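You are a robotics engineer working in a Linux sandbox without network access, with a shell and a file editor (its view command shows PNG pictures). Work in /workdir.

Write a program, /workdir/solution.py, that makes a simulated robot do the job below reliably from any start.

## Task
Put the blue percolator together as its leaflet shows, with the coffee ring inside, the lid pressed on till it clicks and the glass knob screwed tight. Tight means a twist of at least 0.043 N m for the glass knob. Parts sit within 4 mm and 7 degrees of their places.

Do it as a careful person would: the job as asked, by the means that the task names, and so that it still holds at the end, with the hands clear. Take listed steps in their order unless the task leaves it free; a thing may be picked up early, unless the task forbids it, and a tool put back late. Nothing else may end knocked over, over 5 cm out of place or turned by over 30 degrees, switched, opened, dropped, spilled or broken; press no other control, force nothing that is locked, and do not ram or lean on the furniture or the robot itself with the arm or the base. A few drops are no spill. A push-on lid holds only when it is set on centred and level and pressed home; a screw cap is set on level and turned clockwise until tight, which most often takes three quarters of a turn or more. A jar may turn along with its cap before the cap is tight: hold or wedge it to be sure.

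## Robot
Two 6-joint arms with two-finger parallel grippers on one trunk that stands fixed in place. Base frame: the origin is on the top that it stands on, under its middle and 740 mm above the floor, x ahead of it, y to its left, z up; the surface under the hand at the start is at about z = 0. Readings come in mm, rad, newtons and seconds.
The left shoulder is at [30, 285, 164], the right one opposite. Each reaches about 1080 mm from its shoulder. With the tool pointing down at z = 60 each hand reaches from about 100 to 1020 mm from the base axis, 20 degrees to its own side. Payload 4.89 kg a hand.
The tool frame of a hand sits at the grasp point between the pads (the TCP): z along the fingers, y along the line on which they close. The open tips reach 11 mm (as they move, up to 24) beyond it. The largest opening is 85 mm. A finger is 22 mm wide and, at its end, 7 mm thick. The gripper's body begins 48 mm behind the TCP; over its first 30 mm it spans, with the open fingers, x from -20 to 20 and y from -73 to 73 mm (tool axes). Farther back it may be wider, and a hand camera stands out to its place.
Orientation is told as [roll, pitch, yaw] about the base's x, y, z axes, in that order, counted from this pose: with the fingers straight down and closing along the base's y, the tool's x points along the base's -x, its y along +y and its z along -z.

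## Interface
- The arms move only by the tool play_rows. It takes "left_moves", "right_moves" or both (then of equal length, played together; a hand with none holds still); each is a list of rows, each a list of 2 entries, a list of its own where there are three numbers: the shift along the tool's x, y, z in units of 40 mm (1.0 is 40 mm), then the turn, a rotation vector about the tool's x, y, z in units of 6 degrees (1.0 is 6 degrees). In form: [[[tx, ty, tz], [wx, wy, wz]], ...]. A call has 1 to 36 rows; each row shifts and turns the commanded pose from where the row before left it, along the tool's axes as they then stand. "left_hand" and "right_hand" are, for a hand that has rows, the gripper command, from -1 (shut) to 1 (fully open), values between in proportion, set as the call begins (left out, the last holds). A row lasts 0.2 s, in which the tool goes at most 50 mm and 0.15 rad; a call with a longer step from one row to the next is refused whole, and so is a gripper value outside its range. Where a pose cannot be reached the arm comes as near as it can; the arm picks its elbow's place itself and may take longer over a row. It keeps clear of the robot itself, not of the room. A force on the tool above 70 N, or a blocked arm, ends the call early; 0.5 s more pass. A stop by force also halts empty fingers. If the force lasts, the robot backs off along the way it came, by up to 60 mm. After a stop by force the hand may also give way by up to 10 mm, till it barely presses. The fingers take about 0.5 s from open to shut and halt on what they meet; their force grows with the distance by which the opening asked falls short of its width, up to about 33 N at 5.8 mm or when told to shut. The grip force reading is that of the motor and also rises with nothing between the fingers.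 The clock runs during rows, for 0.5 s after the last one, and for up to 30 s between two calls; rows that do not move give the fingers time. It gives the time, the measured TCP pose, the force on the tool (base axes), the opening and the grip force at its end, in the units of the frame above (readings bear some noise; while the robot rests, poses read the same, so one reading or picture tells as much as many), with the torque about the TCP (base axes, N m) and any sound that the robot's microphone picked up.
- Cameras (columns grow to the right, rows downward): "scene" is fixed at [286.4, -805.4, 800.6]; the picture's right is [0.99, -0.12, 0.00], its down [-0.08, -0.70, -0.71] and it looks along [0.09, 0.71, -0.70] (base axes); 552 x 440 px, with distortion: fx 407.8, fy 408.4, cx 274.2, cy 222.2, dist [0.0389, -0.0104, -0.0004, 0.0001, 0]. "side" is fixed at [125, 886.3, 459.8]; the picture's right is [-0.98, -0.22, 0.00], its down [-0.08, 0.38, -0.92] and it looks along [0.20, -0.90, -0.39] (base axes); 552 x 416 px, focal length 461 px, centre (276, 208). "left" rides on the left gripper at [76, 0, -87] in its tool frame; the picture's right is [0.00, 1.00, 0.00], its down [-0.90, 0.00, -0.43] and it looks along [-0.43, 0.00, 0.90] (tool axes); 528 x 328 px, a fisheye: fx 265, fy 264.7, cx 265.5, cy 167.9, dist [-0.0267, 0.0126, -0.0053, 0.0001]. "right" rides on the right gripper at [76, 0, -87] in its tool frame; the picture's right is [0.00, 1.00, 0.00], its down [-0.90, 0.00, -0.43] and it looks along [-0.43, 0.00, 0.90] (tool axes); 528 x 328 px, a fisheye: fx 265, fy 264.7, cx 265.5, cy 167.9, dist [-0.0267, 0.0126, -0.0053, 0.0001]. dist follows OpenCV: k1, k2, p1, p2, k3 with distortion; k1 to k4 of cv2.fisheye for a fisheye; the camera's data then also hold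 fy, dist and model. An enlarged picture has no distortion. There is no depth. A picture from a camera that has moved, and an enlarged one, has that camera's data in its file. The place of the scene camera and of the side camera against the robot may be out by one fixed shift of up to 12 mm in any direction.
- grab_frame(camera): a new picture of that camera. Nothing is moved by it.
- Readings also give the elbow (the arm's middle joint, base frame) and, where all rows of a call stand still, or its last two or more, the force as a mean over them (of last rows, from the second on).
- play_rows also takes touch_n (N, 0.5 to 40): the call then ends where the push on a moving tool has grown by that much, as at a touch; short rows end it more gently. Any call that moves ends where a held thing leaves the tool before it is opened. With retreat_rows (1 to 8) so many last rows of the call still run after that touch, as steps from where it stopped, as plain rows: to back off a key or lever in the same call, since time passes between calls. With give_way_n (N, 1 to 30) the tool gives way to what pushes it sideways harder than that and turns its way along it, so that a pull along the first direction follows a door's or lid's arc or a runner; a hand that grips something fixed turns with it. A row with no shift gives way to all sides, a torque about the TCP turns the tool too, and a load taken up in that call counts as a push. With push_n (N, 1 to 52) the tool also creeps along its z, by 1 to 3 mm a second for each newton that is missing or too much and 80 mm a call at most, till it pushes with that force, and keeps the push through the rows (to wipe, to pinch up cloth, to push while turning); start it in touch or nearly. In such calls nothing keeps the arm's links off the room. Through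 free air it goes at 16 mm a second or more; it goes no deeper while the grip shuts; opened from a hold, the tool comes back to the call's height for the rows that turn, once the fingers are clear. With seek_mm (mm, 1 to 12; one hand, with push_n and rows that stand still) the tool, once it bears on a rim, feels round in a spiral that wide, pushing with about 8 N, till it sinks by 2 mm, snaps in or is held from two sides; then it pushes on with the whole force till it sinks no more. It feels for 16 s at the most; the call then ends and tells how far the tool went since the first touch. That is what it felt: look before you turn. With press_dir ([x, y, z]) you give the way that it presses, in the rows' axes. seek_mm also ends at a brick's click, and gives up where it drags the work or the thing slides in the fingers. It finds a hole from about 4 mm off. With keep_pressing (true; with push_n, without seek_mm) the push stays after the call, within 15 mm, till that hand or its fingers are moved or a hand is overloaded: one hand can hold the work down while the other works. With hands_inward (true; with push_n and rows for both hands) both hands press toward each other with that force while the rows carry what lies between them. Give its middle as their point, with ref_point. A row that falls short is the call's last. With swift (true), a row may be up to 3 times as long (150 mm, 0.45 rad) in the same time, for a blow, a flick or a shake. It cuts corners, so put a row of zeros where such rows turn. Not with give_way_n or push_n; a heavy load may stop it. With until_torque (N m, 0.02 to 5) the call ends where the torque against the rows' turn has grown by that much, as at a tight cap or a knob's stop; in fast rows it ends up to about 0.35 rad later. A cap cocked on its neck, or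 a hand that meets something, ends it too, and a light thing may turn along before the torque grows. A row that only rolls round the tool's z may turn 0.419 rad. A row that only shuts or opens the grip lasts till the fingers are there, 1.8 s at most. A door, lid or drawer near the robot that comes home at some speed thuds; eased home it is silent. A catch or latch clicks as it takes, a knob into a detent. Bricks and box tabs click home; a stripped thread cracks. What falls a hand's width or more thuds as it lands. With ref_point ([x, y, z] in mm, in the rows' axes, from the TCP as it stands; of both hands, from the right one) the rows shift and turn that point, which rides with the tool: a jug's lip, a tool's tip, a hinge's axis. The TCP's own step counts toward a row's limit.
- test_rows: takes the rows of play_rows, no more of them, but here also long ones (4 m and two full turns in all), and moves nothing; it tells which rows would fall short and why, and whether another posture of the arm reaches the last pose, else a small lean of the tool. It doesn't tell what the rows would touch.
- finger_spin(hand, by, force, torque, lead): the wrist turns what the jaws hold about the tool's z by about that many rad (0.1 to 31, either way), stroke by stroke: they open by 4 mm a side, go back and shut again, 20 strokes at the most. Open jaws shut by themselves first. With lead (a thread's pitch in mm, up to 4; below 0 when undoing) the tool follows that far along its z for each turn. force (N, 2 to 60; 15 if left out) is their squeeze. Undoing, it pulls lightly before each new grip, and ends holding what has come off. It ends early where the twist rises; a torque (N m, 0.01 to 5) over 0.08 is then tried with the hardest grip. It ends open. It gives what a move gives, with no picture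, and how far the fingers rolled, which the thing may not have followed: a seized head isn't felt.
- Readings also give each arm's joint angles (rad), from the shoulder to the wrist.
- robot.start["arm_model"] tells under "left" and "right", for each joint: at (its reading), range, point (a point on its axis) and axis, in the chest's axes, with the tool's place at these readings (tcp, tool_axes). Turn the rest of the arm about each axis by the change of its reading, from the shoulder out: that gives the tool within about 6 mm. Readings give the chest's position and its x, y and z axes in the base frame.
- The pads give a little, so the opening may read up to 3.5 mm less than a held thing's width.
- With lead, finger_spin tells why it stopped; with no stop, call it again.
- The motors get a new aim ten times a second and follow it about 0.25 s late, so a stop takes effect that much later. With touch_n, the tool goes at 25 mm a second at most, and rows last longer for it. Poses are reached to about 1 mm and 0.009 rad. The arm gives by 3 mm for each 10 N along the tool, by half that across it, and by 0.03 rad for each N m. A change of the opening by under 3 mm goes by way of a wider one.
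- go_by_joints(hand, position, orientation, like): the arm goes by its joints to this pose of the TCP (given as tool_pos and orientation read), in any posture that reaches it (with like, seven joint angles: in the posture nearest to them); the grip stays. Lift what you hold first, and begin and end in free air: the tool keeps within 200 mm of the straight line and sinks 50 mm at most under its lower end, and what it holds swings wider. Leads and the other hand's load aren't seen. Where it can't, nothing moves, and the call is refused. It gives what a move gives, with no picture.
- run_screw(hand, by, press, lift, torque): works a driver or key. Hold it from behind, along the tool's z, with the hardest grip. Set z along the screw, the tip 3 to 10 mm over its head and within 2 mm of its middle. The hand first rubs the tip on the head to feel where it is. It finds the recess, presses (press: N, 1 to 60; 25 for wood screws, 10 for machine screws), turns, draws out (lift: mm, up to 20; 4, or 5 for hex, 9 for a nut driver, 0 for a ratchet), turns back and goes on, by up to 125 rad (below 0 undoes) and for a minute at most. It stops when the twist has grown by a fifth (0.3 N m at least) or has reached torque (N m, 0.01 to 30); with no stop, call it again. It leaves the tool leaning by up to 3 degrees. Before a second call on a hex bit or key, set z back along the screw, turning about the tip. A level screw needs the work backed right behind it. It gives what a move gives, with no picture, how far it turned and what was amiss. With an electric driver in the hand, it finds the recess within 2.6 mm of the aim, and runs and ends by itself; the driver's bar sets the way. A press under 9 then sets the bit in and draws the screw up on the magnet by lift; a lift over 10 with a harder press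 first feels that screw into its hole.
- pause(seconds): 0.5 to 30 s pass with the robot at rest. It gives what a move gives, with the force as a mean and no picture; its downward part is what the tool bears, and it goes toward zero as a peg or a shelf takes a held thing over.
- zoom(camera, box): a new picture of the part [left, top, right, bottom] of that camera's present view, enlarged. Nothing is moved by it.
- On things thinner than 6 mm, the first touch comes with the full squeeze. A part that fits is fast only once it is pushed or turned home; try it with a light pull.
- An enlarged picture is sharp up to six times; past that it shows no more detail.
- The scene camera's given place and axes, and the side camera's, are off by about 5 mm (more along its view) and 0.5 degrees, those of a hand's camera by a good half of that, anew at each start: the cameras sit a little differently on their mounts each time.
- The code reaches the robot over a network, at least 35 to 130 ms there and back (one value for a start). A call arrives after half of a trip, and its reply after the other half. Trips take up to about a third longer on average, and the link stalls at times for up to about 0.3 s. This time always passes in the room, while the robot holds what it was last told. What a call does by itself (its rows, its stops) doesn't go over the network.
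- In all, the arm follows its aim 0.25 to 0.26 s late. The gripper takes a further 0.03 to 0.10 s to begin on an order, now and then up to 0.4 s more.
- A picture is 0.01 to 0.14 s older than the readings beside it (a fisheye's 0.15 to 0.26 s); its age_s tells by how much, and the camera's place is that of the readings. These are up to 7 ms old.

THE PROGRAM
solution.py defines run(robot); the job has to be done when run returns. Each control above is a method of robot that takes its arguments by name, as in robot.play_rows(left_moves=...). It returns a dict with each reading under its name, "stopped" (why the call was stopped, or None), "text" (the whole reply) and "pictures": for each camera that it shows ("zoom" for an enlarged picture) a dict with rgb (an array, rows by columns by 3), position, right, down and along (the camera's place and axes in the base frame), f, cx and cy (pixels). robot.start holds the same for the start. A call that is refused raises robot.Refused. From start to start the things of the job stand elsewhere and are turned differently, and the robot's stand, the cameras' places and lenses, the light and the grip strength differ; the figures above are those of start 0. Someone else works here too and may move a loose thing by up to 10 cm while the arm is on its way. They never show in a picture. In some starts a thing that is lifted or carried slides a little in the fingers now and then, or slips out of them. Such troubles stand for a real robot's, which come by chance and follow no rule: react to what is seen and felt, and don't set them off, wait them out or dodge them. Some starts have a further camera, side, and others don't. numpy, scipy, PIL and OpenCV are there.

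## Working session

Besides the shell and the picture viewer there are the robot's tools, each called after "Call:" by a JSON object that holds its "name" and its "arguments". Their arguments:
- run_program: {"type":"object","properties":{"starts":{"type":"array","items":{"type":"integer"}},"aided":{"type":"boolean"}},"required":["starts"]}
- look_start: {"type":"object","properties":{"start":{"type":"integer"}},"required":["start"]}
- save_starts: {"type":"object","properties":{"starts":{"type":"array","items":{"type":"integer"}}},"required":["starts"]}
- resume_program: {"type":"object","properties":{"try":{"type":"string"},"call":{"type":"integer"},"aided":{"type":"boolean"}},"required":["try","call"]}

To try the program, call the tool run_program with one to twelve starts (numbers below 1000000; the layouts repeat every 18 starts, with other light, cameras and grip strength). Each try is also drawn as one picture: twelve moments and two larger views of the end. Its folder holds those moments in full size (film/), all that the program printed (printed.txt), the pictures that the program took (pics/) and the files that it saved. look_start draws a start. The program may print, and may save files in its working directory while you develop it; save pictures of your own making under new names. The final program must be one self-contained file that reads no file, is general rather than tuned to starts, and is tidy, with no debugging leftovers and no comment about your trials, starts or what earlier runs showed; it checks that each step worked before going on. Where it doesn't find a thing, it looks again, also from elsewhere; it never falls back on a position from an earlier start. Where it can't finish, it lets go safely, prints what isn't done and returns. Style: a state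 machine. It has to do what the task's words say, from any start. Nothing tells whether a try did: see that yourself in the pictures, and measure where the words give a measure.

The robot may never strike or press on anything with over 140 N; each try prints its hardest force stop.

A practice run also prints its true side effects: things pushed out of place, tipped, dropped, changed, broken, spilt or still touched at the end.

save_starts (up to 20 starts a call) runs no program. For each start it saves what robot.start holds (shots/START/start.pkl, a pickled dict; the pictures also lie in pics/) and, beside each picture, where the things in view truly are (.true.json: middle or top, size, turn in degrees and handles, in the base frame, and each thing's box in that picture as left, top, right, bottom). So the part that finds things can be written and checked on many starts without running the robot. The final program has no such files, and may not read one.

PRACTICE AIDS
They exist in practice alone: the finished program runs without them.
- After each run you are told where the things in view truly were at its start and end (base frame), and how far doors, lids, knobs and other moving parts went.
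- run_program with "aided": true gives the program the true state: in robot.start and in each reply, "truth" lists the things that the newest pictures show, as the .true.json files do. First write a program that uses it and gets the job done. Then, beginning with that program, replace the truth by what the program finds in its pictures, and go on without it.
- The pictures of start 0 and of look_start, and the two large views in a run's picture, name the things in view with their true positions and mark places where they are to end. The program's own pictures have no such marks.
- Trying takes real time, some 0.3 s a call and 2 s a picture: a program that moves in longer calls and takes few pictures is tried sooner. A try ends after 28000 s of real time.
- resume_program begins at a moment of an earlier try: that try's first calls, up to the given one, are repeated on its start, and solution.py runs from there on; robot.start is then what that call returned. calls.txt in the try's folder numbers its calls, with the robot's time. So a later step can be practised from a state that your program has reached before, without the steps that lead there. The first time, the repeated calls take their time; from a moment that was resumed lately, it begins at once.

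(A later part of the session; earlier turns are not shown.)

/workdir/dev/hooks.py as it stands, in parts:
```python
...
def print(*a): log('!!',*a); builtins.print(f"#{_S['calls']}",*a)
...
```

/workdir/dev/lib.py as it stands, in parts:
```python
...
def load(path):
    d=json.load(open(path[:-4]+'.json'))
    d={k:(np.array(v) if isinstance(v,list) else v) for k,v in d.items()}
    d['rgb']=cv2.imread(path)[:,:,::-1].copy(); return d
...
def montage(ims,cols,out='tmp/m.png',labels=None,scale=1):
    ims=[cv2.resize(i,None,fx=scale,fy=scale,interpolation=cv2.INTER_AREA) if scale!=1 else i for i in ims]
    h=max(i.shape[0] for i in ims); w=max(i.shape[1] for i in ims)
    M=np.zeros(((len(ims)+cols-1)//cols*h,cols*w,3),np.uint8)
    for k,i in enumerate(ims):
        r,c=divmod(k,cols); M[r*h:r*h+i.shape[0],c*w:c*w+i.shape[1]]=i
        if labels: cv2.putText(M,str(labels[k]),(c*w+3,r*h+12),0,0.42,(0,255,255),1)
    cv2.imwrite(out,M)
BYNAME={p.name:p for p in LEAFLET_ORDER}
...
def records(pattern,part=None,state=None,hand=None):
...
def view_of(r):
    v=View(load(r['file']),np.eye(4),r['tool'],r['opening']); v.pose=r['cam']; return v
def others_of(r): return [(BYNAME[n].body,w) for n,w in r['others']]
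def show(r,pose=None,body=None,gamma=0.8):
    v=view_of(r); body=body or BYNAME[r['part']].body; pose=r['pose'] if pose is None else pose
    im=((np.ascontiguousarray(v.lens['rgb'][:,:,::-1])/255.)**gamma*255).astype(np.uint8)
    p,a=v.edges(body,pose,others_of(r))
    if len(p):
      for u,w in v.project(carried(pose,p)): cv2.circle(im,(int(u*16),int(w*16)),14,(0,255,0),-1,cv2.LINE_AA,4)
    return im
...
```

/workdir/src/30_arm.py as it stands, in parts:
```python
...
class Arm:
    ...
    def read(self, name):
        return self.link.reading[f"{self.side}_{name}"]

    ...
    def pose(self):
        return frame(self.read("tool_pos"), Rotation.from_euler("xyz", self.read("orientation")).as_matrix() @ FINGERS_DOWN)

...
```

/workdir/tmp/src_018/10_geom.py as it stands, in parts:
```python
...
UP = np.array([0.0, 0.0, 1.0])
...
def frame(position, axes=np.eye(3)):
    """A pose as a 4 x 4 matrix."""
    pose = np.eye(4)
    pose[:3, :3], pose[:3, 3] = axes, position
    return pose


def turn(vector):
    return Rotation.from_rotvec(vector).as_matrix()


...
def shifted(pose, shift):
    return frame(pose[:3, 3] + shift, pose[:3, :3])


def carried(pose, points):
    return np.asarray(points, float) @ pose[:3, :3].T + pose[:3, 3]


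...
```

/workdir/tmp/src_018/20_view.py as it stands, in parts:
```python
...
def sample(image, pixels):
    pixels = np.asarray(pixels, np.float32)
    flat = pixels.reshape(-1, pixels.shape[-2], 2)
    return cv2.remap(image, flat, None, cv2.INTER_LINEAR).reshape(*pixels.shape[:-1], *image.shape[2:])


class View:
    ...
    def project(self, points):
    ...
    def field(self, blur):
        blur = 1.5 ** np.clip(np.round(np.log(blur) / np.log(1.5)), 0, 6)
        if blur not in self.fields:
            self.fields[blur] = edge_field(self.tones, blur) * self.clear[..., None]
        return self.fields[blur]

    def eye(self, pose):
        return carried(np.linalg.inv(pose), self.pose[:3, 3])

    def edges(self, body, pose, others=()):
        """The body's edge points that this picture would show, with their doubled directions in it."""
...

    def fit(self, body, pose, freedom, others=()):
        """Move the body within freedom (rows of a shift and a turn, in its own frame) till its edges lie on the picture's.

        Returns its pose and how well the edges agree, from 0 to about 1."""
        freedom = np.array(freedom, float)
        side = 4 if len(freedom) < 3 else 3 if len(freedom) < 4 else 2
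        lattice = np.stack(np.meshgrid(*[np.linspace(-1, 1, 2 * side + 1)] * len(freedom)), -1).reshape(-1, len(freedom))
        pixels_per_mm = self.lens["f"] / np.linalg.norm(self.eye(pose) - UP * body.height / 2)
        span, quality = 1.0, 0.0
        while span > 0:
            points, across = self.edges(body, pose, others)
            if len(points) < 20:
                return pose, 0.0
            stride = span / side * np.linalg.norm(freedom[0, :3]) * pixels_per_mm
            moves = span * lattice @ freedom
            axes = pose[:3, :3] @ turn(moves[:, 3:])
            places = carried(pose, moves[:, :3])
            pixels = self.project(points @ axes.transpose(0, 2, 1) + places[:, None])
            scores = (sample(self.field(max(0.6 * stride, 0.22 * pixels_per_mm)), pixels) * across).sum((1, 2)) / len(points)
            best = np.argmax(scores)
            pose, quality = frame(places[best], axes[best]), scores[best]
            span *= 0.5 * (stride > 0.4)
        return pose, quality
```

```bash
cd /workdir; sed -n '/grasp lid/,$p' runs/020_start43/log.txt | cut -c1-200 | head -30; echo; head -50 runs/020_start47/log.txt | cut -c1-200; python3 - <<'E'
exec(open('dev/lib.py').read())
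R=[r for r in records('020*','pot',['align'])]
print([(r['run'][-2:],r['call'],round(float(r['q']),2)) for r in R])
R=[r for r in R if r['run'].endswith('43')][:7]+[r for r in R if r['run'].endswith('48')][-5:]
montage([show(r) for r in R],4,labels=[f"{r['run']} {r['q']:.2f}" for r in R],scale=0.6)
E
```

```text
#202 t=318 grasp lid
   #203 p=[222.1, -448.1, 50.5] F=[0.4, -0.4, 0.3] Tz=0.0 w=58.9 None 
#205 t=323 carry lid
   #208 fit lid in hand q=0.91 moved=[0.2, 0.7, 0.8] tilt=0.2 err=[-0.6, 0.4, 0.1] true tilt 0
   #209 fit pot q=0.77 moved=[-0.1, -0.5, 0.0] tilt=0.0 err=[-0.9, -0.8, 0.0] true tilt 0
#209 t=330 align lid
   #211 fit lid in hand q=0.77 moved=[0.1, -0.1, -0.4] tilt=0.2 err=[0.1, 0.4, 0.1] true tilt 0
   #212 fit pot q=0.00 NO moved=[0.0, 0.0, 0.0] tilt=0.0 err=[-0.9, -0.8, 0.0] true tilt 0
!! lid, align: the pot isn't where it was
#212 t=333 recover lid
#213 t=335 carry lid
   #216 fit lid in hand q=0.89 moved=[0.3, 0.1, -0.2] tilt=0.1 err=[-0.2, 0.2, 0.5] true tilt 0
   #217 fit pot q=0.78 moved=[0.2, 0.2, 0.0] tilt=0.0 err=[-0.8, -0.6, 0.0] true tilt 0
#217 t=338 align lid
   #219 fit lid in hand q=0.76 moved=[-0.2, 0.2, 0.0] tilt=0.1 err=[-0.6, -0.0, 0.1] true tilt 0
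   #220 fit pot q=0.00 NO moved=[0.0, 0.0, 0.0] tilt=0.0 err=[-0.8, -0.6, 0.0] true tilt 0
!! lid, align: the pot isn't where it was
#220 t=341 recover lid
#221 t=343 carry lid
   #224 fit lid in hand q=0.90 moved=[0.1, -0.0, -0.0] tilt=0.1 err=[-0.3, 0.3, 0.8] true tilt 0
   #225 fit pot q=0.76 moved=[-0.1, 0.1, 0.0] tilt=0.0 err=[-0.9, -0.4, 0.0] true tilt 0
#225 t=346 align lid
   #227 fit lid in hand q=0.76 moved=[-0.3, 0.2, -0.2] tilt=0.1 err=[-0.3, 0.7, 0.4] true tilt 0
   #228 fit pot q=0.00 NO moved=[0.0, 0.0, 0.0] tilt=0.0 err=[-0.9, -0.4, 0.0] true tilt 0
!! lid, align: the pot isn't where it was
#228 t=349 recover lid
#229 t=351 carry lid
   #232 fit lid in hand q=0.90 moved=[0.0, -0.6, 0.0] tilt=0.2 err=[-0.1, 0.0, -0.3] true tilt 0
   #233 fit pot q=0.77 moved=[-0.2, -0.2, 0.0] tilt=0.0 err=[-1.1, -0.7, 0.0] true tilt 0
#233 t=354 align lid

#0 t=0 survey pump stem
    pot [ 386. -148.] [0.44] true [ 385. -145.    0.] tilt 0 (-69, -69.0)
    pump stem [336. 366.] [0.34, 0.17, 0.12] true [334. 363.   0.] tilt 0 
    spring [298. 434.] [0.26, 0.23, 0.19] true [298. 441.   0.] tilt 0 
    basket [466. 226.] [0.34, 0.26, 0.15] true [465. 226.   0.] tilt 0 
    coffee ring [350. 562.] [0.15, 0.13, 0.11] true [353. 564.   0.] tilt 0 
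    spreader plate [276.  50.] [0.35, 0.18, 0.12] true [275.  57.   0.] tilt 0 
    lid [ 194. -234.] [0.58] true [ 196. -227.    0.] tilt 0 
    glass knob [ 204. -366.] [0.32, 0.14, 0.13] true [ 211. -356.    0.] tilt 0 
    cpu 20
#22 t=25 choose pump stem
#24 t=51 calibrate pump stem
   #27 fit pot q=0.51 moved=[2.8, 7.6, 0.0] tilt=0.0 err=[3.7, 5.0, 0.0] true tilt 0
   #30 fit pot q=0.66 moved=[-6.6, -1.6, 0.0] tilt=0.0 err=[-3.0, 3.4, 0.0] true tilt 0
   #33 fit pot q=0.53 moved=[-1.6, -7.3, 0.0] tilt=0.0 err=[-4.6, -3.9, 0.0] true tilt 0
   #36 fit pot q=0.57 moved=[4.5, -1.3, 0.0] tilt=0.0 err=[-0.0, -5.2, 0.0] true tilt 0
   #39 fit pot q=0.50 moved=[2.8, 0.4, 0.0] tilt=0.0 err=[2.8, -4.8, 0.0] true tilt 0
   #42 fit pot q=0.64 moved=[4.3, 4.2, 0.0] tilt=0.0 err=[7.0, -0.6, 0.0] true tilt 0
   correction [6.   1.76 2.76] [ 0.2  -0.19  0.36] misfit 0.121
#42 t=76 choose pump stem
    left lean 0 roll -0.0
#44 t=83 find pump stem
   #45 fit pump stem q=0.71 moved=[-1.1, -3.3, 0.0] tilt=0.0 err=[0.9, -0.3, 0.0] true tilt 0
#45 t=83 approach pump stem
   #47 fit pump stem q=0.67 moved=[0.2, 0.2, 0.0] tilt=0.0 err=[1.1, -0.0, 0.0] true tilt 0
#49 t=87 grasp pump stem
   #50 p=[335.8, 363.9, 147.7] F=[-0.1, 0.2, 0.1] Tz=0.02 w=32.0 None 
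#52 t=93 carry pump stem
   #55 fit pump stem in hand q=0.73 moved=[0.9, 0.5, -3.5] tilt=0.1 err=[1.2, -0.0, -1.3] true tilt 0
   #56 fit pot q=0.82 moved=[-5.9, 0.7, 0.0] tilt=0.0 err=[1.2, 0.1, 0.0] true tilt 0
#56 t=100 align pump stem
   #58 fit pump stem in hand q=0.72 moved=[-0.6, 0.0, 0.7] tilt=0.2 err=[1.0, 0.1, -0.7] true tilt 0
   #59 fit pot q=0.66 moved=[-0.2, -0.6, 0.0] tilt=0.0 err=[1.0, -0.5, 0.0] true tilt 0
#61 t=107 insert pump stem
   #62 p=[386.7, -145.4, 153.9] F=[0.8, 0.2, 0.8] Tz=-0.02 w=8.1 row 32 (left hand): TOUCH as was asked; the comman 
#64 t=118 verify pump stem
   #66 fit pump stem q=0.80 moved=[-0.1, 1.4, 0.0] tilt=0.0 err=[1.3, 0.0, 0.0] true tilt 0
#66 t=120 choose spring
    left lean 10 roll 0.1
#68 t=127 find spring
   #69 fit spring q=0.66 moved=[0.6, 7.1, 0.0] tilt=0.0 err=[0.6, 0.1, 0.0] true tilt 0
#69 t=127 approach spring
   #71 fit spring q=0.59 moved=[0.3, 0.0, 0.0] tilt=0.0 err=[0.9, 0.1, 0.0] true tilt 0
#78 t=137 grasp spring
   #79 p=[300.4, 443.4, 28.7] F=[0.1, 0.0, -0.7] Tz=0.04 w=39.3 None 
#81 t=142 carry spring
   #84 fit spring in hand q=0.42 moved=[-0.0, -0.0, 1.4] tilt=0.1 err=[0.1, -0.1, 1.6] true tilt 1
   #85 fit pot q=0.75 moved=[-0.6, -0.2, 0.0] tilt=0.0 err=[0.6, -0.2, 0.0] true tilt 0
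   #85 fit pump stem q=0.72 moved=[0.5, 0.1, 0.0] tilt=0.0 err=[1.1, -0.1, 0.0] true tilt 0
#85 t=150 align spring
[('36', 63, 0.68), ('36', 94, 0.59), ('36', 117, 0.6), ('36', 164, 0.61), ('36', 225, 0.57), ('36', 278, 0.61), ('43', 59, 0.76), ('43', 85, 0.73), ('43', 111, 0.66), ('43', 138, 0.68), ('43', 187, 0.66), ('43', 212, 0.0), ('43', 220, 0.0), ('43', 228, 0.0), ('43', 236, 0.0), ('43', 244, 0.0), ('43', 252, 0.0), ('43', 260, 0.0), ('43', 268, 0.0), ('43', 276, 0.0), ('43', 284, 0.0), ('43', 292, 0.0), ('47', 59, 0.66), ('47', 88, 0.68), ('47', 112, 0.61), ('47', 136, 0.61), ('47', 159, 0.53), ('48', 60, 0.68), ('48', 84, 0.62), ('48', 110, 0.58), ('48', 133, 0.56), ('48', 157, 0.63), ('48', 202, 0.65)]
```

View /workdir/tmp/m.png

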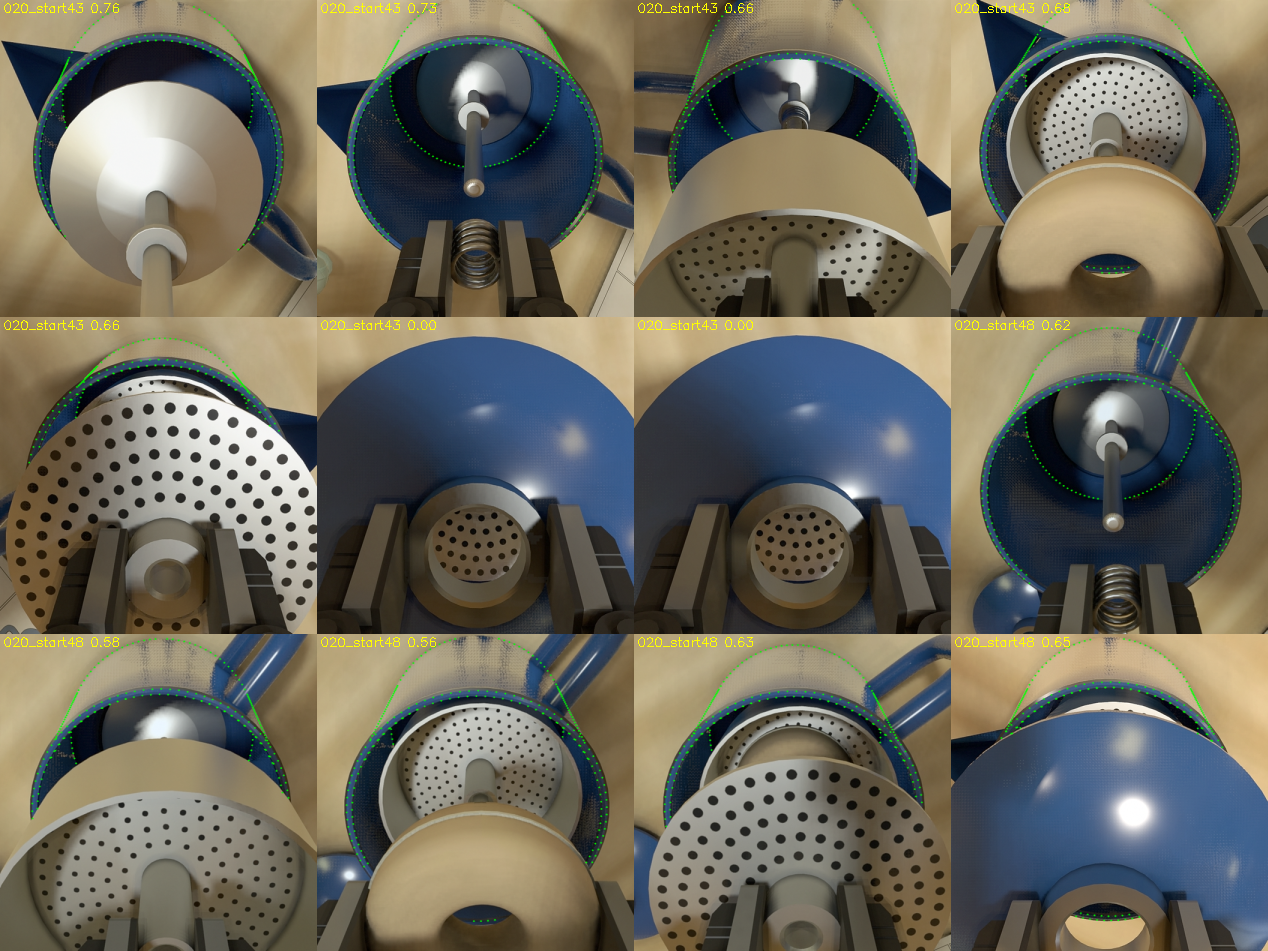

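```bash
cd /workdir; sed -n '/choose lid/,$p' runs/020_start47/log.txt | cut -c1-160 | head -60; grep -h "isn't where\|slipped" runs/01[4-9]*/printed.txt runs/020*/log.txt | sort | uniq -c
```

```text
#167 t=285 choose lid
#169 t=295 calibrate lid
   #172 fit pot q=0.44 moved=[-1.5, -0.6, 0.0] tilt=0.0 err=[-0.3, 0.2, 0.0] true tilt 0
   #175 fit pot q=0.47 moved=[-1.6, 1.4, 0.0] tilt=0.0 err=[-1.9, 1.6, 0.0] true tilt 0
   #178 fit pot q=0.40 NO moved=[3.2, -5.1, 0.0] tilt=0.0 err=[1.3, -3.5, 0.0] true tilt 0
   #180 fit pot q=0.41 NO moved=[-4.9, -3.2, 0.0] tilt=0.0 err=[1.2, -3.7, 0.0] true tilt 0
!! lid, calibrate: the pot isn't where it was
#180 t=308 recover lid
#182 t=312 choose lid
#182 t=312 calibrate lid
   #185 fit pot q=0.44 moved=[2.0, -1.0, 0.0] tilt=0.0 err=[0.1, 0.6, 0.0] true tilt 0
   #188 fit pot q=0.47 moved=[-2.4, 1.6, 0.0] tilt=0.0 err=[-2.2, 2.2, 0.0] true tilt 0
   #191 fit pot q=0.40 NO moved=[3.2, -6.3, 0.0] tilt=0.0 err=[1.0, -4.0, 0.0] true tilt 0
   #193 fit pot q=0.41 NO moved=[-6.5, -4.1, 0.0] tilt=0.0 err=[1.2, -3.9, 0.0] true tilt 0
!! lid, calibrate: the pot isn't where it was
#193 t=327 recover lid
#195 t=331 choose lid
#195 t=331 calibrate lid
   #198 fit pot q=0.42 NO moved=[2.7, -1.8, 0.0] tilt=0.0 err=[0.4, 0.4, 0.0] true tilt 0
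   #200 fit pot q=0.43 NO moved=[2.6, -1.8, 0.0] tilt=0.0 err=[0.4, 0.5, 0.0] true tilt 0
!! lid, calibrate: the pot isn't where it was
#200 t=337 recover lid
#202 t=341 choose lid
#202 t=341 calibrate lid
   #205 fit pot q=0.43 NO moved=[2.5, -1.6, 0.0] tilt=0.0 err=[0.2, 0.6, 0.0] true tilt 0
   #207 fit pot q=0.43 NO moved=[2.4, -1.7, 0.0] tilt=0.0 err=[0.2, 0.6, 0.0] true tilt 0
!! lid, calibrate: the pot isn't where it was
#207 t=343 recover lid
#209 t=348 choose lid
#209 t=348 calibrate lid
   #212 fit pot q=0.44 moved=[2.5, -2.0, 0.0] tilt=0.0 err=[0.3, 0.2, 0.0] true tilt 0
   #215 fit pot q=0.47 moved=[-2.3, 2.2, 0.0] tilt=0.0 err=[-2.1, 2.4, 0.0] true tilt 0
   #218 fit pot q=0.41 NO moved=[3.5, -6.0, 0.0] tilt=0.0 err=[1.5, -3.6, 0.0] true tilt 0
   #220 fit pot q=0.40 NO moved=[-6.2, -3.9, 0.0] tilt=0.0 err=[1.7, -3.5, 0.0] true tilt 0
!! lid, calibrate: the pot isn't where it was
#220 t=358 recover lid
#222 t=362 choose lid
#222 t=362 calibrate lid
   #225 fit pot q=0.43 NO moved=[2.4, -2.1, 0.0] tilt=0.0 err=[0.4, 0.3, 0.0] true tilt 0
   #227 fit pot q=0.44 NO moved=[2.4, -2.0, 0.0] tilt=0.0 err=[0.4, 0.4, 0.0] true tilt 0
!! lid, calibrate: the pot isn't where it was
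#227 t=368 recover lid
#229 t=372 choose lid
#229 t=372 calibrate lid
   #232 fit pot q=0.43 NO moved=[2.2, -2.4, 0.0] tilt=0.0 err=[0.2, 0.1, 0.0] true tilt 0
   #234 fit pot q=0.44 moved=[2.2, -2.3, 0.0] tilt=0.0 err=[0.2, 0.1, 0.0] true tilt 0
   #237 fit pot q=0.46 moved=[-2.4, 2.0, 0.0] tilt=0.0 err=[-2.2, 2.1, 0.0] true tilt 0
   #240 fit pot q=0.42 NO moved=[3.4, -5.9, 0.0] tilt=0.0 err=[1.1, -3.8, 0.0] true tilt 0
   #242 fit pot q=0.41 NO moved=[-6.6, -3.9, 0.0] tilt=0.0 err=[1.2, -3.7, 0.0] true tilt 0
!! lid, calibrate: the pot isn't where it was
#242 t=384 recover lid
#244 t=388 choose lid
#244 t=388 calibrate lid
   #247 fit pot q=0.44 NO moved=[2.5, -1.7, 0.0] tilt=0.0 err=[0.3, 0.4, 0.0] true tilt 0
   #249 fit pot q=0.44 moved=[2.6, -1.9, 0.0] tilt=0.0 err=[0.3, 0.3, 0.0] true tilt 0
   #252 fit pot q=0.48 moved=[-2.1, 1.9, 0.0] tilt=0.0 err=[-1.7, 2.2, 0.0] true tilt 0
   #255 fit pot q=0.41 NO moved=[2.9, -5.7, 0.0] tilt=0.0 err=[1.1, -3.6, 0.0] true tilt 0
   #257 fit pot q=0.42 NO moved=[-5.0, -3.8, 0.0] tilt=0.0 err=[1.3, -3.7, 0.0] true tilt 0
!! lid, calibrate: the pot isn't where it was
#257 t=403 recover lid
      2 !! Not done: lid, glass knob. The lid: the pot isn't where it was.
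     11 !! lid, align: the pot isn't where it was
     11 !! lid, calibrate: the pot isn't where it was
      1 basket, approach: it isn't where it was
      1 lid, carry: it slipped in the fingers
      1 pump stem, approach: it isn't where it was
      1 pump stem, carry: it slipped in the fingers
      1 spring, approach: it isn't where it was
```

```bash
cd /workdir; grep -n -B3 -A22 "askew" runs/020_start36/log.txt | cut -c1-170 | head -90; python3 - <<'E'
exec(open('dev/lib.py').read())
R=[r for r in records('020*36',None,None,True) if r['part'] in('coffee ring','spreader plate')]
montage([show(r) for r in R],4,labels=[f"{r['call']} {r['q']:.2f}" for r in R],scale=0.6)
E
```

```text
83-   #136 p=[404.5, 210.9, 23.2] F=[-0.3, 0.6, -0.4] Tz=0.04 w=85.2 None 
84-#138 t=219 carry coffee ring
85-   #141 fit coffee ring in hand q=0.27 NO moved=[2.8, -1.0, -11.1] tilt=0.1 err=[3.8, -0.6, -11.4] true tilt 0
86:!! coffee ring, carry: it sits askew in the fingers
87-#141 t=225 recover coffee ring
88-#141 t=225 put_back coffee ring
89-   #144 p=[406.2, 209.9, 22.8] F=[0.2, 0.7, 0.6] Tz=-0.01 w=61.2 row 7 (left hand): TOUCH as was asked; the command 
90-#146 t=238 choose coffee ring
91-    left lean 0 roll -0.1
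92-#148 t=242 find coffee ring
93-   #149 fit coffee ring q=0.62 moved=[-0.8, -1.7, 0.0] tilt=0.0 err=[0.9, -1.1, 0.0] true tilt 0
94-#149 t=242 approach coffee ring
95-   #151 fit coffee ring q=0.56 moved=[0.2, 0.3, 0.0] tilt=0.0 err=[1.1, -0.8, 0.0] true tilt 0
96-#154 t=248 grasp coffee ring
97-   #155 p=[403.6, 209.4, 24.1] F=[-0.2, 0.0, -1.1] Tz=-0.02 w=85.1 None 
98-#157 t=253 carry coffee ring
99-   #160 fit coffee ring in hand q=0.47 moved=[-2.0, -0.6, 1.2] tilt=0.2 err=[-0.7, -0.7, 0.8] true tilt 0
100-   #161 fit pot q=0.80 moved=[0.0, -0.1, 0.0] tilt=0.0 err=[0.7, -1.3, 0.0] true tilt 0
101-   #161 fit basket q=0.74 moved=[-0.1, -0.2, 0.0] tilt=0.0 err=[0.2, -1.3, 0.0] true tilt 0
102-#161 t=259 align coffee ring
103-   #163 fit coffee ring in hand q=0.56 moved=[0.2, -0.0, 0.3] tilt=0.2 err=[-0.7, -1.1, 0.9] true tilt 0
104-   #164 fit pot q=0.61 moved=[0.7, 0.8, 0.0] tilt=0.0 err=[1.4, -0.5, 0.0] true tilt 0
105-#171 t=269 insert coffee ring
106-   #172 p=[422.3, -204.7, 148.1] F=[0.4, 0.8, -0.5] Tz=-0.03 w=60.2 None 
107-#174 t=276 verify coffee ring
108-   #176 fit coffee ring q=0.83 moved=[0.9, -1.7, 0.0] tilt=0.0 err=[0.1, -0.9, 0.0] true tilt 0
--
120-   #195 fit basket q=0.78 moved=[-0.1, -0.4, 0.0] tilt=0.0 err=[-0.2, -0.7, 0.0] true tilt 0
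121-#195 t=301 align spreader plate
122-   #197 fit spreader plate in hand q=0.32 NO moved=[-0.1, -0.6, 0.1] tilt=0.2 err=[4.8, -0.8, -5.3] true tilt 0
123:!! spreader plate, align: it sits askew in the fingers
124-#197 t=305 recover spreader plate
125-#198 t=307 put_back spreader plate
126-   #201 p=[213.3, -85.1, 29.1] F=[-0.5, -0.4, 2.2] Tz=-0.01 w=21.9 row 8 (left hand): TOUCH as was asked; the command 
127-#203 t=319 choose spreader plate
128-    left lean 0 roll -0.0
129-#205 t=323 find spreader plate
130-   #206 fit spreader plate q=0.76 moved=[-4.6, 0.6, 0.0] tilt=0.0 err=[0.6, -1.3, 0.0] true tilt 0
131-#206 t=323 approach spreader plate
132-   #208 fit spreader plate q=0.67 moved=[-0.1, 0.5, 0.0] tilt=0.0 err=[0.5, -0.9, 0.0] true tilt 0
133-#215 t=333 grasp spreader plate
134-   #216 p=[213.0, -86.2, 29.8] F=[-0.6, 0.9, 0.5] Tz=0.0 w=45.1 None 
135-#218 t=338 carry spreader plate
136-   #221 fit spreader plate in hand q=0.63 moved=[-0.8, -0.7, -0.1] tilt=0.2 err=[0.5, -1.1, 0.6] true tilt 0
137-   #222 fit pot q=0.79 moved=[0.1, 0.0, 0.0] tilt=0.0 err=[0.6, -1.3, 0.0] true tilt 0
138-   #222 fit basket q=0.80 moved=[0.0, -0.1, 0.0] tilt=0.0 err=[-0.0, -0.7, 0.0] true tilt 0
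139-#222 t=343 align spreader plate
140-   #224 fit spreader plate in hand q=0.63 moved=[-0.1, -0.1, 0.4] tilt=0.2 err=[0.1, -1.1, 0.2] true tilt 0
141-   #225 fit pot q=0.57 moved=[0.4, 0.3, 0.0] tilt=0.0 err=[1.0, -1.0, 0.0] true tilt 0
142-#230 t=352 insert spreader plate
143-   #231 p=[425.1, -206.7, 159.7] F=[-0.2, 1.1, 0.4] Tz=0.0 w=21.8 row 10 (left hand): TOUCH as was asked; the comman 
144-#233 t=358 verify spreader plate
145-   #235 fit spreader plate q=0.73 moved=[0.0, -0.6, 0.0] tilt=0.0 err=[-0.0, -0.4, 0.0] true tilt 0
```

View /workdir/tmp/m.png

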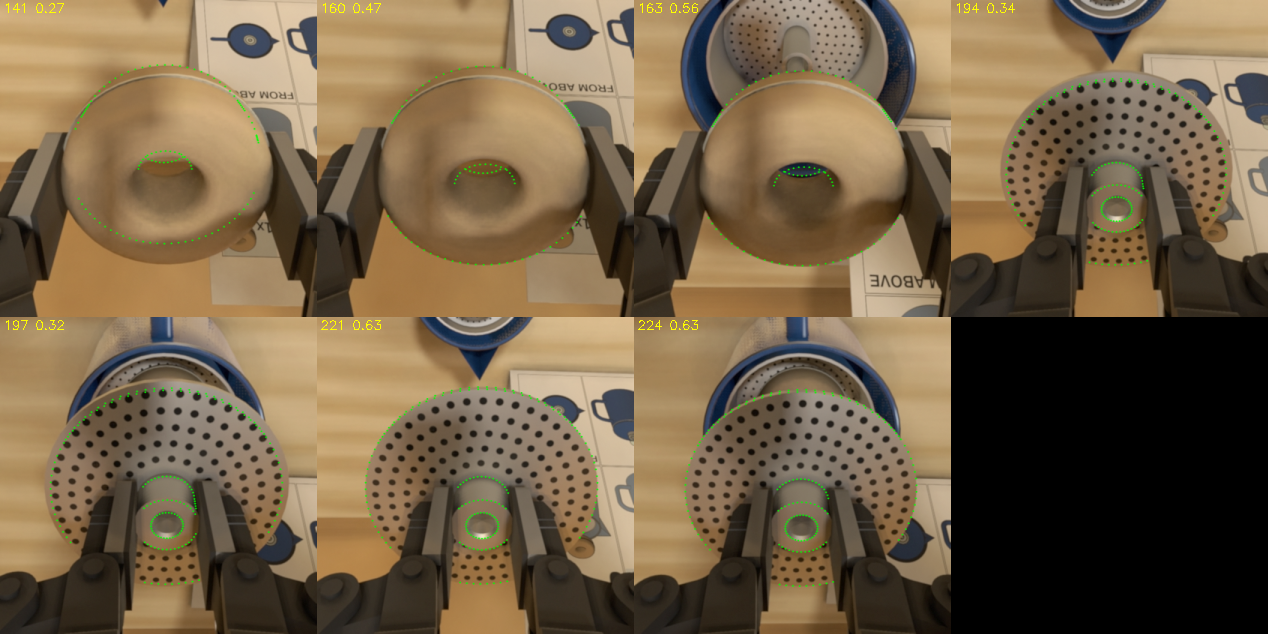

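```bash
cd /workdir; python3 - <<'E'
import re
s=open('src/20_view.py').read()
old=s[s.index("    def fit(self"):]
new='''    def fit(self, body, pose, freedom, others=(), rivals=8):
        """Move the body within freedom (rows of a shift and a turn, in its own frame) till its edges lie on the picture's.

        The search goes from coarse to fine and keeps some rivals at each stage. Returns the
        best pose and how well its edges agree, from 0 to about 1."""
        freedom = np.array(freedom, float)
        side = 4 if len(freedom) < 3 else 3 if len(freedom) < 4 else 2
        lattice = np.stack(np.meshgrid(*[np.arange(-side, side + 1)] * len(freedom)), -1).reshape(-1, len(freedom))
        pixels_per_mm = self.lens["f"] / np.linalg.norm(self.eye(pose) - UP * body.height / 2)
        best, nodes, step = pose, lattice, 1 / side
        while True:
            points, across = self.edges(body, best, others)
            if len(points) < 20:
                return best, 0.0
            stride = step * np.linalg.norm(freedom[0, :3]) * pixels_per_mm
            moves = step * nodes @ freedom
            axes, places = pose[:3, :3] @ turn(moves[:, 3:]), carried(pose, moves[:, :3])
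            pixels = self.project(points @ axes.transpose(0, 2, 1) + places[:, None])
            scores = (sample(self.field(max(0.6 * stride, 0.22 * pixels_per_mm)), pixels) * across).sum((1, 2)) / len(points)
            order = np.argsort(-scores)
            best = frame(places[order[0]], axes[order[0]])
            if stride <= 0.4:
                return best, scores[order[0]]
            nodes, step = np.unique(np.concatenate(2 * nodes[order[:rivals], None] + lattice), axis=0), step / 2
'''
open('tmp/20_view_old.py','w').write(s)
open('src/20_view.py','w').write(s.replace(old,new))
E
cat > dev/t14.py <<'E'
exec(open('dev/lib.py').read())
pat=sys.argv[1]
R=[r for r in records(pat,None,None,True) if r['truth'] is not None]
print(len(R))
res={}
for r in R:
    v=view_of(r); b=BYNAME[r['part']].body; o=others_of(r)
    base=r['place'].copy(); 
    if r['q']<0.4 or abs(base[2,3]-r['truth'][2])>4: base[:3,3]=r['truth']
    for dz in (0,7):
        for riv in (1,8,20):
            t=time.time(); p,q=v.fit(b,shifted(base,UP*dz),r['freedom'],o,riv); 
            res.setdefault((r['part'],dz,riv),[]).append([*(p[:3,3]-r['truth']),q,time.time()-t])
for k,a in sorted(res.items()):
    a=np.array(a); print(k,len(a),'maxxy',np.hypot(a[:,0],a[:,1]).max().round(1),'z',a[:,2].min().round(1),a[:,2].max().round(1),'q',a[:,3].min().round(2),a[:,3].mean().round(2),'t',a[:,4].mean().round(2))
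E
python3 dev/t14.py '020*'
```

```text
73
('basket', 0, 1) 8 maxxy 1.5 z -0.9 0.9 q 0.61 0.66 t 0.5
('basket', 0, 8) 8 maxxy 1.5 z -0.9 0.9 q 0.61 0.66 t 0.25
('basket', 0, 20) 8 maxxy 1.5 z -0.9 0.9 q 0.61 0.66 t 0.39
('basket', 7, 1) 8 maxxy 1.5 z -0.9 0.8 q 0.61 0.66 t 0.15
('basket', 7, 8) 8 maxxy 1.5 z -0.9 0.8 q 0.61 0.66 t 0.24
('basket', 7, 20) 8 maxxy 1.5 z -0.9 0.8 q 0.61 0.66 t 0.38
('coffee ring', 0, 1) 9 maxxy 3.1 z -9.4 1.3 q 0.28 0.52 t 0.54
('coffee ring', 0, 8) 9 maxxy 3.6 z -2.2 1.3 q 0.47 0.54 t 0.17
('coffee ring', 0, 20) 9 maxxy 4.1 z -2.3 1.3 q 0.47 0.55 t 0.28
('coffee ring', 7, 1) 9 maxxy 1.5 z 0.1 1.3 q 0.47 0.57 t 0.11
('coffee ring', 7, 8) 9 maxxy 3.1 z -1.2 1.3 q 0.47 0.57 t 0.16
('coffee ring', 7, 20) 9 maxxy 4.1 z -2.3 1.3 q 0.48 0.57 t 0.28
('glass knob', 0, 1) 4 maxxy 1.2 z -1.4 1.8 q 0.64 0.71 t 0.5
('glass knob', 0, 8) 4 maxxy 1.2 z -1.4 1.8 q 0.65 0.71 t 0.15
('glass knob', 0, 20) 4 maxxy 1.2 z -1.4 1.8 q 0.65 0.71 t 0.24
('glass knob', 7, 1) 4 maxxy 1.2 z -1.0 1.6 q 0.65 0.78 t 0.13
('glass knob', 7, 8) 4 maxxy 1.2 z -1.0 1.6 q 0.65 0.78 t 0.14
('glass knob', 7, 20) 4 maxxy 1.2 z -1.0 1.6 q 0.65 0.78 t 0.2
('lid', 0, 1) 26 maxxy 1.0 z -0.3 0.8 q 0.7 0.82 t 0.5
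('lid', 0, 8) 26 maxxy 1.0 z -0.3 0.8 q 0.7 0.82 t 0.23
('lid', 0, 20) 26 maxxy 1.0 z -0.3 0.8 q 0.7 0.82 t 0.35
('lid', 7, 1) 26 maxxy 1.0 z -0.2 0.8 q 0.7 0.82 t 0.13
('lid', 7, 8) 26 maxxy 1.0 z -0.2 0.8 q 0.7 0.82 t 0.23
('lid', 7, 20) 26 maxxy 1.0 z -0.2 0.8 q 0.7 0.82 t 0.35
('pump stem', 0, 1) 8 maxxy 2.3 z -1.6 2.4 q 0.64 0.74 t 0.7
('pump stem', 0, 8) 8 maxxy 2.3 z -1.2 2.9 q 0.67 0.76 t 0.65
('pump stem', 0, 20) 8 maxxy 2.3 z -1.2 2.9 q 0.67 0.76 t 1.25
('pump stem', 7, 1) 8 maxxy 2.3 z -1.3 2.8 q 0.58 0.75 t 0.23
('pump stem', 7, 8) 8 maxxy 2.4 z -1.3 3.0 q 0.67 0.76 t 0.64
('pump stem', 7, 20) 8 maxxy 2.4 z -1.3 3.0 q 0.67 0.76 t 1.27
('spreader plate', 0, 1) 10 maxxy 4.8 z -5.4 0.8 q 0.34 0.65 t 0.44
('spreader plate', 0, 8) 10 maxxy 2.1 z -0.4 0.8 q 0.61 0.68 t 0.2
('spreader plate', 0, 20) 10 maxxy 2.1 z -0.4 0.8 q 0.61 0.68 t 0.31
('spreader plate', 7, 1) 10 maxxy 4.7 z -5.3 0.8 q 0.34 0.65 t 0.17
('spreader plate', 7, 8) 10 maxxy 2.1 z -0.4 0.8 q 0.61 0.68 t 0.18
('spreader plate', 7, 20) 10 maxxy 2.1 z -0.4 0.8 q 0.61 0.68 t 0.31
('spring', 0, 1) 8 maxxy 1.6 z -1.1 3.8 q 0.42 0.53 t 0.53
('spring', 0, 8) 8 maxxy 1.6 z -6.4 3.8 q 0.42 0.53 t 0.03
('spring', 0, 20) 8 maxxy 1.6 z -6.4 3.8 q 0.42 0.53 t 0.04
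('spring', 7, 1) 8 maxxy 1.6 z -1.2 3.8 q 0.42 0.54 t 0.09
('spring', 7, 8) 8 maxxy 1.6 z -1.2 3.8 q 0.42 0.54 t 0.04
('spring', 7, 20) 8 maxxy 1.6 z -1.2 3.8 q 0.42 0.54 t 0.04
```

```bash
cd /workdir; cat > dev/t15.py <<'E'
exec(open('dev/lib.py').read())
ims=[];lab=[]
for part in sys.argv[2].split(','):
  for r in records(sys.argv[1],part,None,True):
    if r['truth'] is None: continue
    v=view_of(r); b=BYNAME[r['part']].body; o=others_of(r)
    p,q=v.fit(b,r['place'],r['freedom'],o)
    p2,q2=v.fit(b,r['place'],r['freedom'][:1],o)
    print(part,r['run'],r['call'],'prior',(r['place'][:3,3]-r['truth']).round(1),'full',(p[:3,3]-r['truth']).round(1),round(float(q),2),'z only',(p2[:3,3]-r['truth']).round(1),round(float(q2),2),r['tilt'])
    ims.append(cv2.resize(show(r,p),(320,320))); lab.append(f"{r['run'][-2:]} {r['call']} {q:.2f}")
montage(ims[:20],5,labels=lab)
E
python3 dev/t15.py '020*' ring,spring
```

```text
ring 020_start36 141 prior [ 1.   0.3 -0.3] full [  4.   -0.9 -11.7] 0.27 z only [ 1.   0.3 -0.9] 0.34 0
ring 020_start36 160 prior [ 1.4 -0.1 -0.4] full [ 3.2 -0.8 -2.2] 0.47 z only [ 1.4 -0.1 -4.1] 0.28 0
ring 020_start36 163 prior [-1.  -1.1  0.6] full [-0.7 -1.1  0.9] 0.56 z only [-1.  -1.1  1.1] 0.56 0
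ring 020_start43 134 prior [ 0.8 -1.2  0.1] full [-0.3 -0.7  0.8] 0.54 z only [ 0.8 -1.2  0. ] 0.33 0
ring 020_start43 137 prior [-0.2 -0.   0.3] full [-0.4 -0.2  0.5] 0.55 z only [-0.2 -0.   0.7] 0.51 0
ring 020_start47 132 prior [ 1.5 -0.8 -0.4] full [ 3.2 -1.7 -1.8] 0.56 z only [ 1.5 -0.8 -0.3] 0.48 0
ring 020_start47 135 prior [ 0.5 -0.7  0.4] full [ 0.4 -0.1  0.5] 0.6 z only [ 0.5 -0.7  0.1] 0.57 0
ring 020_start48 129 prior [ 0.1 -0.6  0.8] full [ 2.4 -1.9 -1.3] 0.57 z only [ 0.1 -0.6  0.9] 0.41 0
ring 020_start48 132 prior [ 2.7 -2.4 -1.7] full [ 0.1 -0.1  1.3] 0.57 z only [ 2.7 -2.4 -1.4] 0.54 0
spring 020_start36 90 prior [-0. -0. -0.] full [-0.  -0.1 -6.4] 0.54 z only [-0.  -0.1 -6.4] 0.54 1
spring 020_start36 93 prior [-0.3 -0.  -0.6] full [-0.3 -0.   0.9] 0.54 z only [-0.3 -0.   0.9] 0.54 1
spring 020_start43 81 prior [ 0.  -1.6  0.1] full [ 0.  -1.6 -0.2] 0.68 z only [ 0.  -1.6 -0.2] 0.68 0
spring 020_start43 84 prior [ 0.8 -1.  -0.8] full [ 0.8 -1.  -1.1] 0.59 z only [ 0.8 -1.  -1.1] 0.59 0
spring 020_start47 84 prior [ 0.1 -0.1  0.2] full [ 0.1 -0.1  1.6] 0.42 z only [ 0.1 -0.1  1.6] 0.42 1
spring 020_start47 87 prior [-0.7  0.1  1.8] full [-0.7  0.   3.8] 0.57 z only [-0.7  0.   3.8] 0.57 1
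spring 020_start48 80 prior [ 0.7 -0.3 -0.4] full [ 0.7 -0.3 -0.4] 0.47 z only [ 0.7 -0.3 -0.4] 0.47 0
spring 020_start48 83 prior [ 0.6 -0.2  0.2] full [ 0.6 -0.2  0.1] 0.45 z only [ 0.6 -0.2  0.1] 0.45 0
```

View /workdir/tmp/m.png

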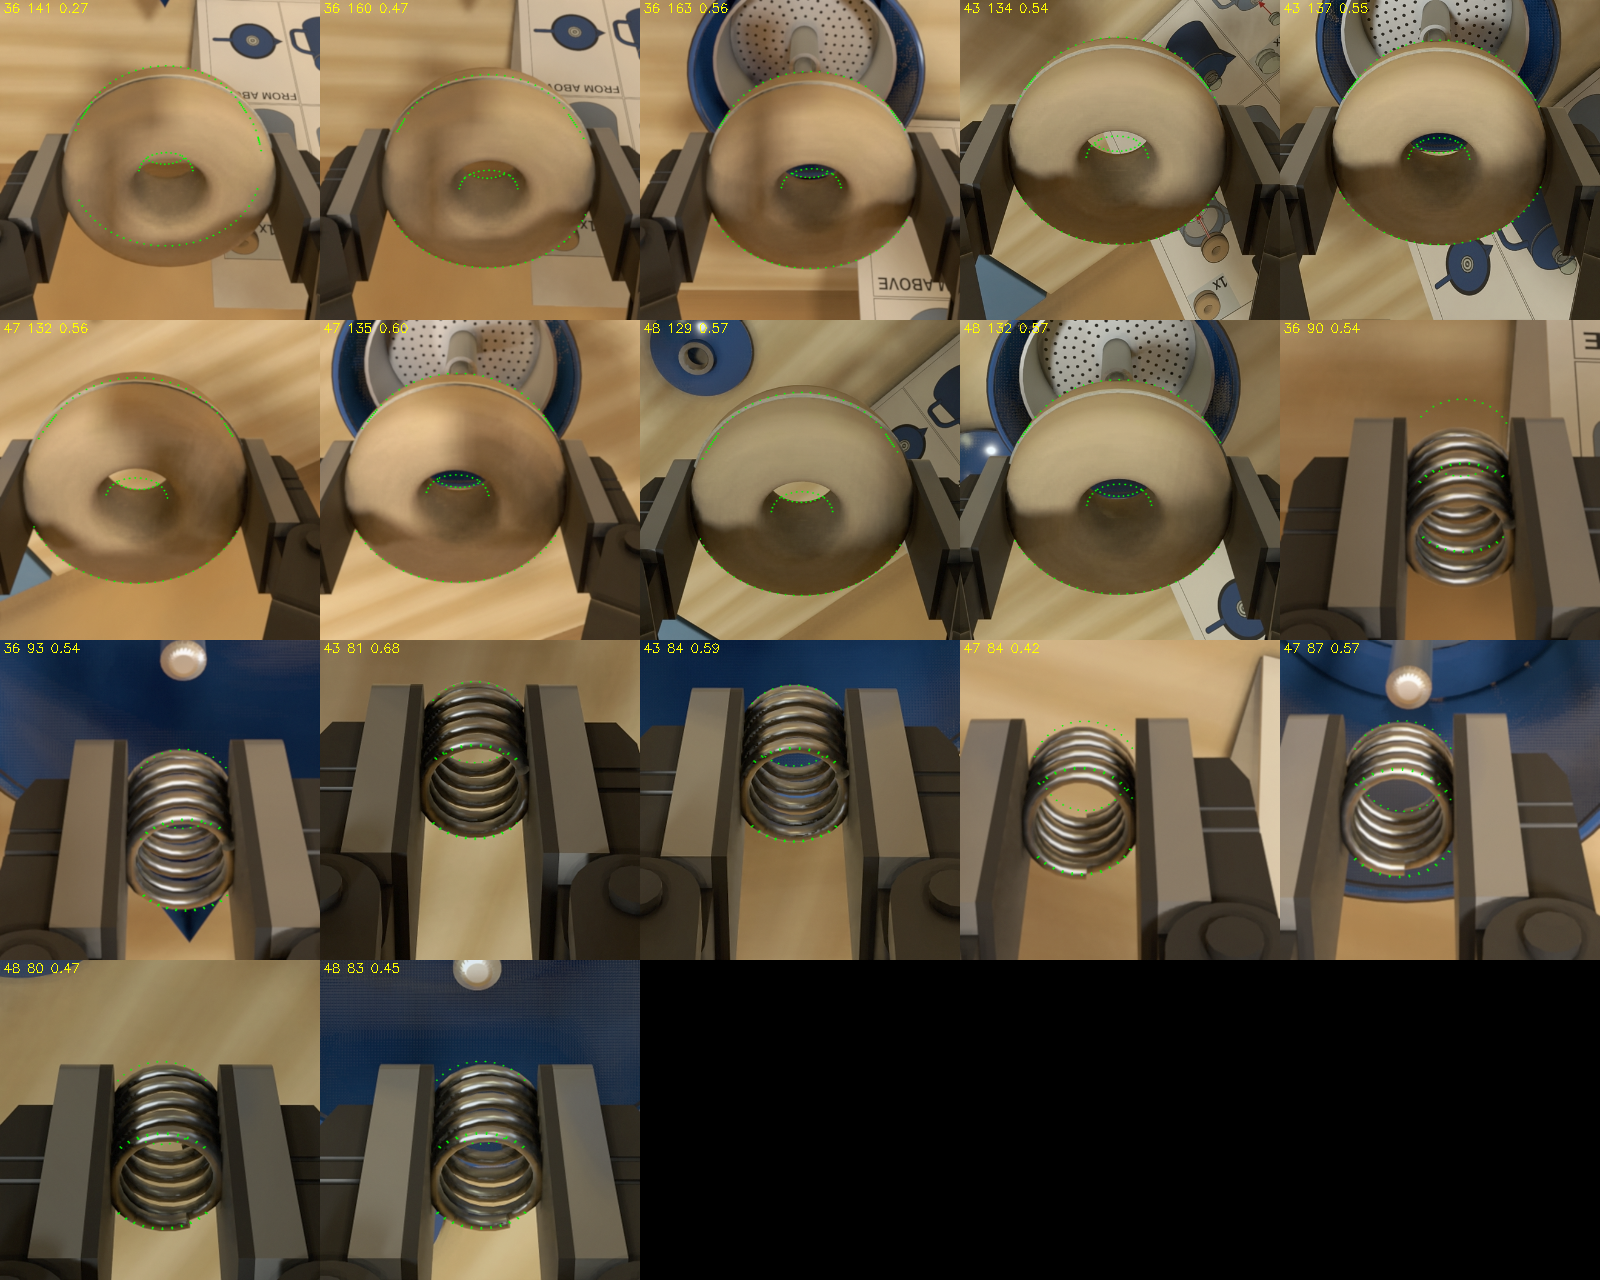

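```bash
cd /workdir; cat > dev/t16.py <<'E'
exec(open('dev/lib.py').read())
for pat in sys.argv[1:]:
  for f in sorted(glob.glob(f'runs/{pat}/rec.pkl')):
    R=pickle.load(open(f,'rb')); pot=None; out={}
    for r in R:
        if r['truth'] is None: continue
        if r['part']=='pot': pot=r['truth']
        if r['state']=='verify' and pot is not None:
            out[r['part'][-6:]]=(np.round(r['truth'][:2]-pot[:2],1).tolist(),np.round(r['pose'][:2,3]-r['place'][:2,3],1).tolist())
    print(f[5:-8],' '.join(f"{k}:{np.hypot(*v[0]):.1f}" for k,v in out.items()), out.get('p stem'))
E
python3 dev/t16.py '01[789]*' '020*'
```

```text
017_start18 p stem:1.6 spring:3.5 basket:1.9 e ring:1.9  plate:2.8 lid:0.5 s knob:1.3 ([1.5, -0.5], [0.3, -0.1])
018_start19 p stem:0.5 spring:2.3 basket:1.9 e ring:0.5  plate:2.4 lid:0.7 s knob:1.4 ([-0.3, 0.4], [-0.2, 0.7])
018_start21 p stem:0.7 spring:0.7 basket:1.6 e ring:2.1  plate:1.6 lid:0.7 s knob:1.6 ([0.5, 0.5], [0.1, -0.1])
018_start25 p stem:1.7 ([-1.7, -0.1], [0.1, 0.2])
018_start27 p stem:0.8 spring:0.4 basket:0.8 e ring:0.8  plate:0.8 lid:1.7 s knob:1.0 ([0.7, 0.3], [0.1, 0.4])
018_start29 p stem:2.3 ([-2.2, -0.6], [-0.8, -0.3])
018_start30 p stem:1.1 spring:1.6 basket:2.3 e ring:1.9  plate:1.6 lid:0.6 s knob:1.9 ([-1.1, 0.3], [-0.1, 2.0])
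020_start36 p stem:0.7 spring:1.6 basket:0.7 e ring:2.5  plate:2.5 lid:0.7 s knob:0.7 ([-0.5, 0.5], [-1.3, 0.4])
020_start43 p stem:2.0 spring:1.7 basket:2.0 e ring:2.0  plate:2.9 ([-1.7, -1.1], [-0.2, -0.9])
020_start47 p stem:1.4 spring:3.5 basket:2.4 e ring:3.5  plate:2.4 ([-0.2, 1.4], [-0.1, 1.4])
020_start48 p stem:0.3 spring:0.9 basket:1.3 e ring:2.0  plate:1.5 lid:0.4 s knob:1.3 ([-0.1, 0.3], [0.3, 1.1])
```

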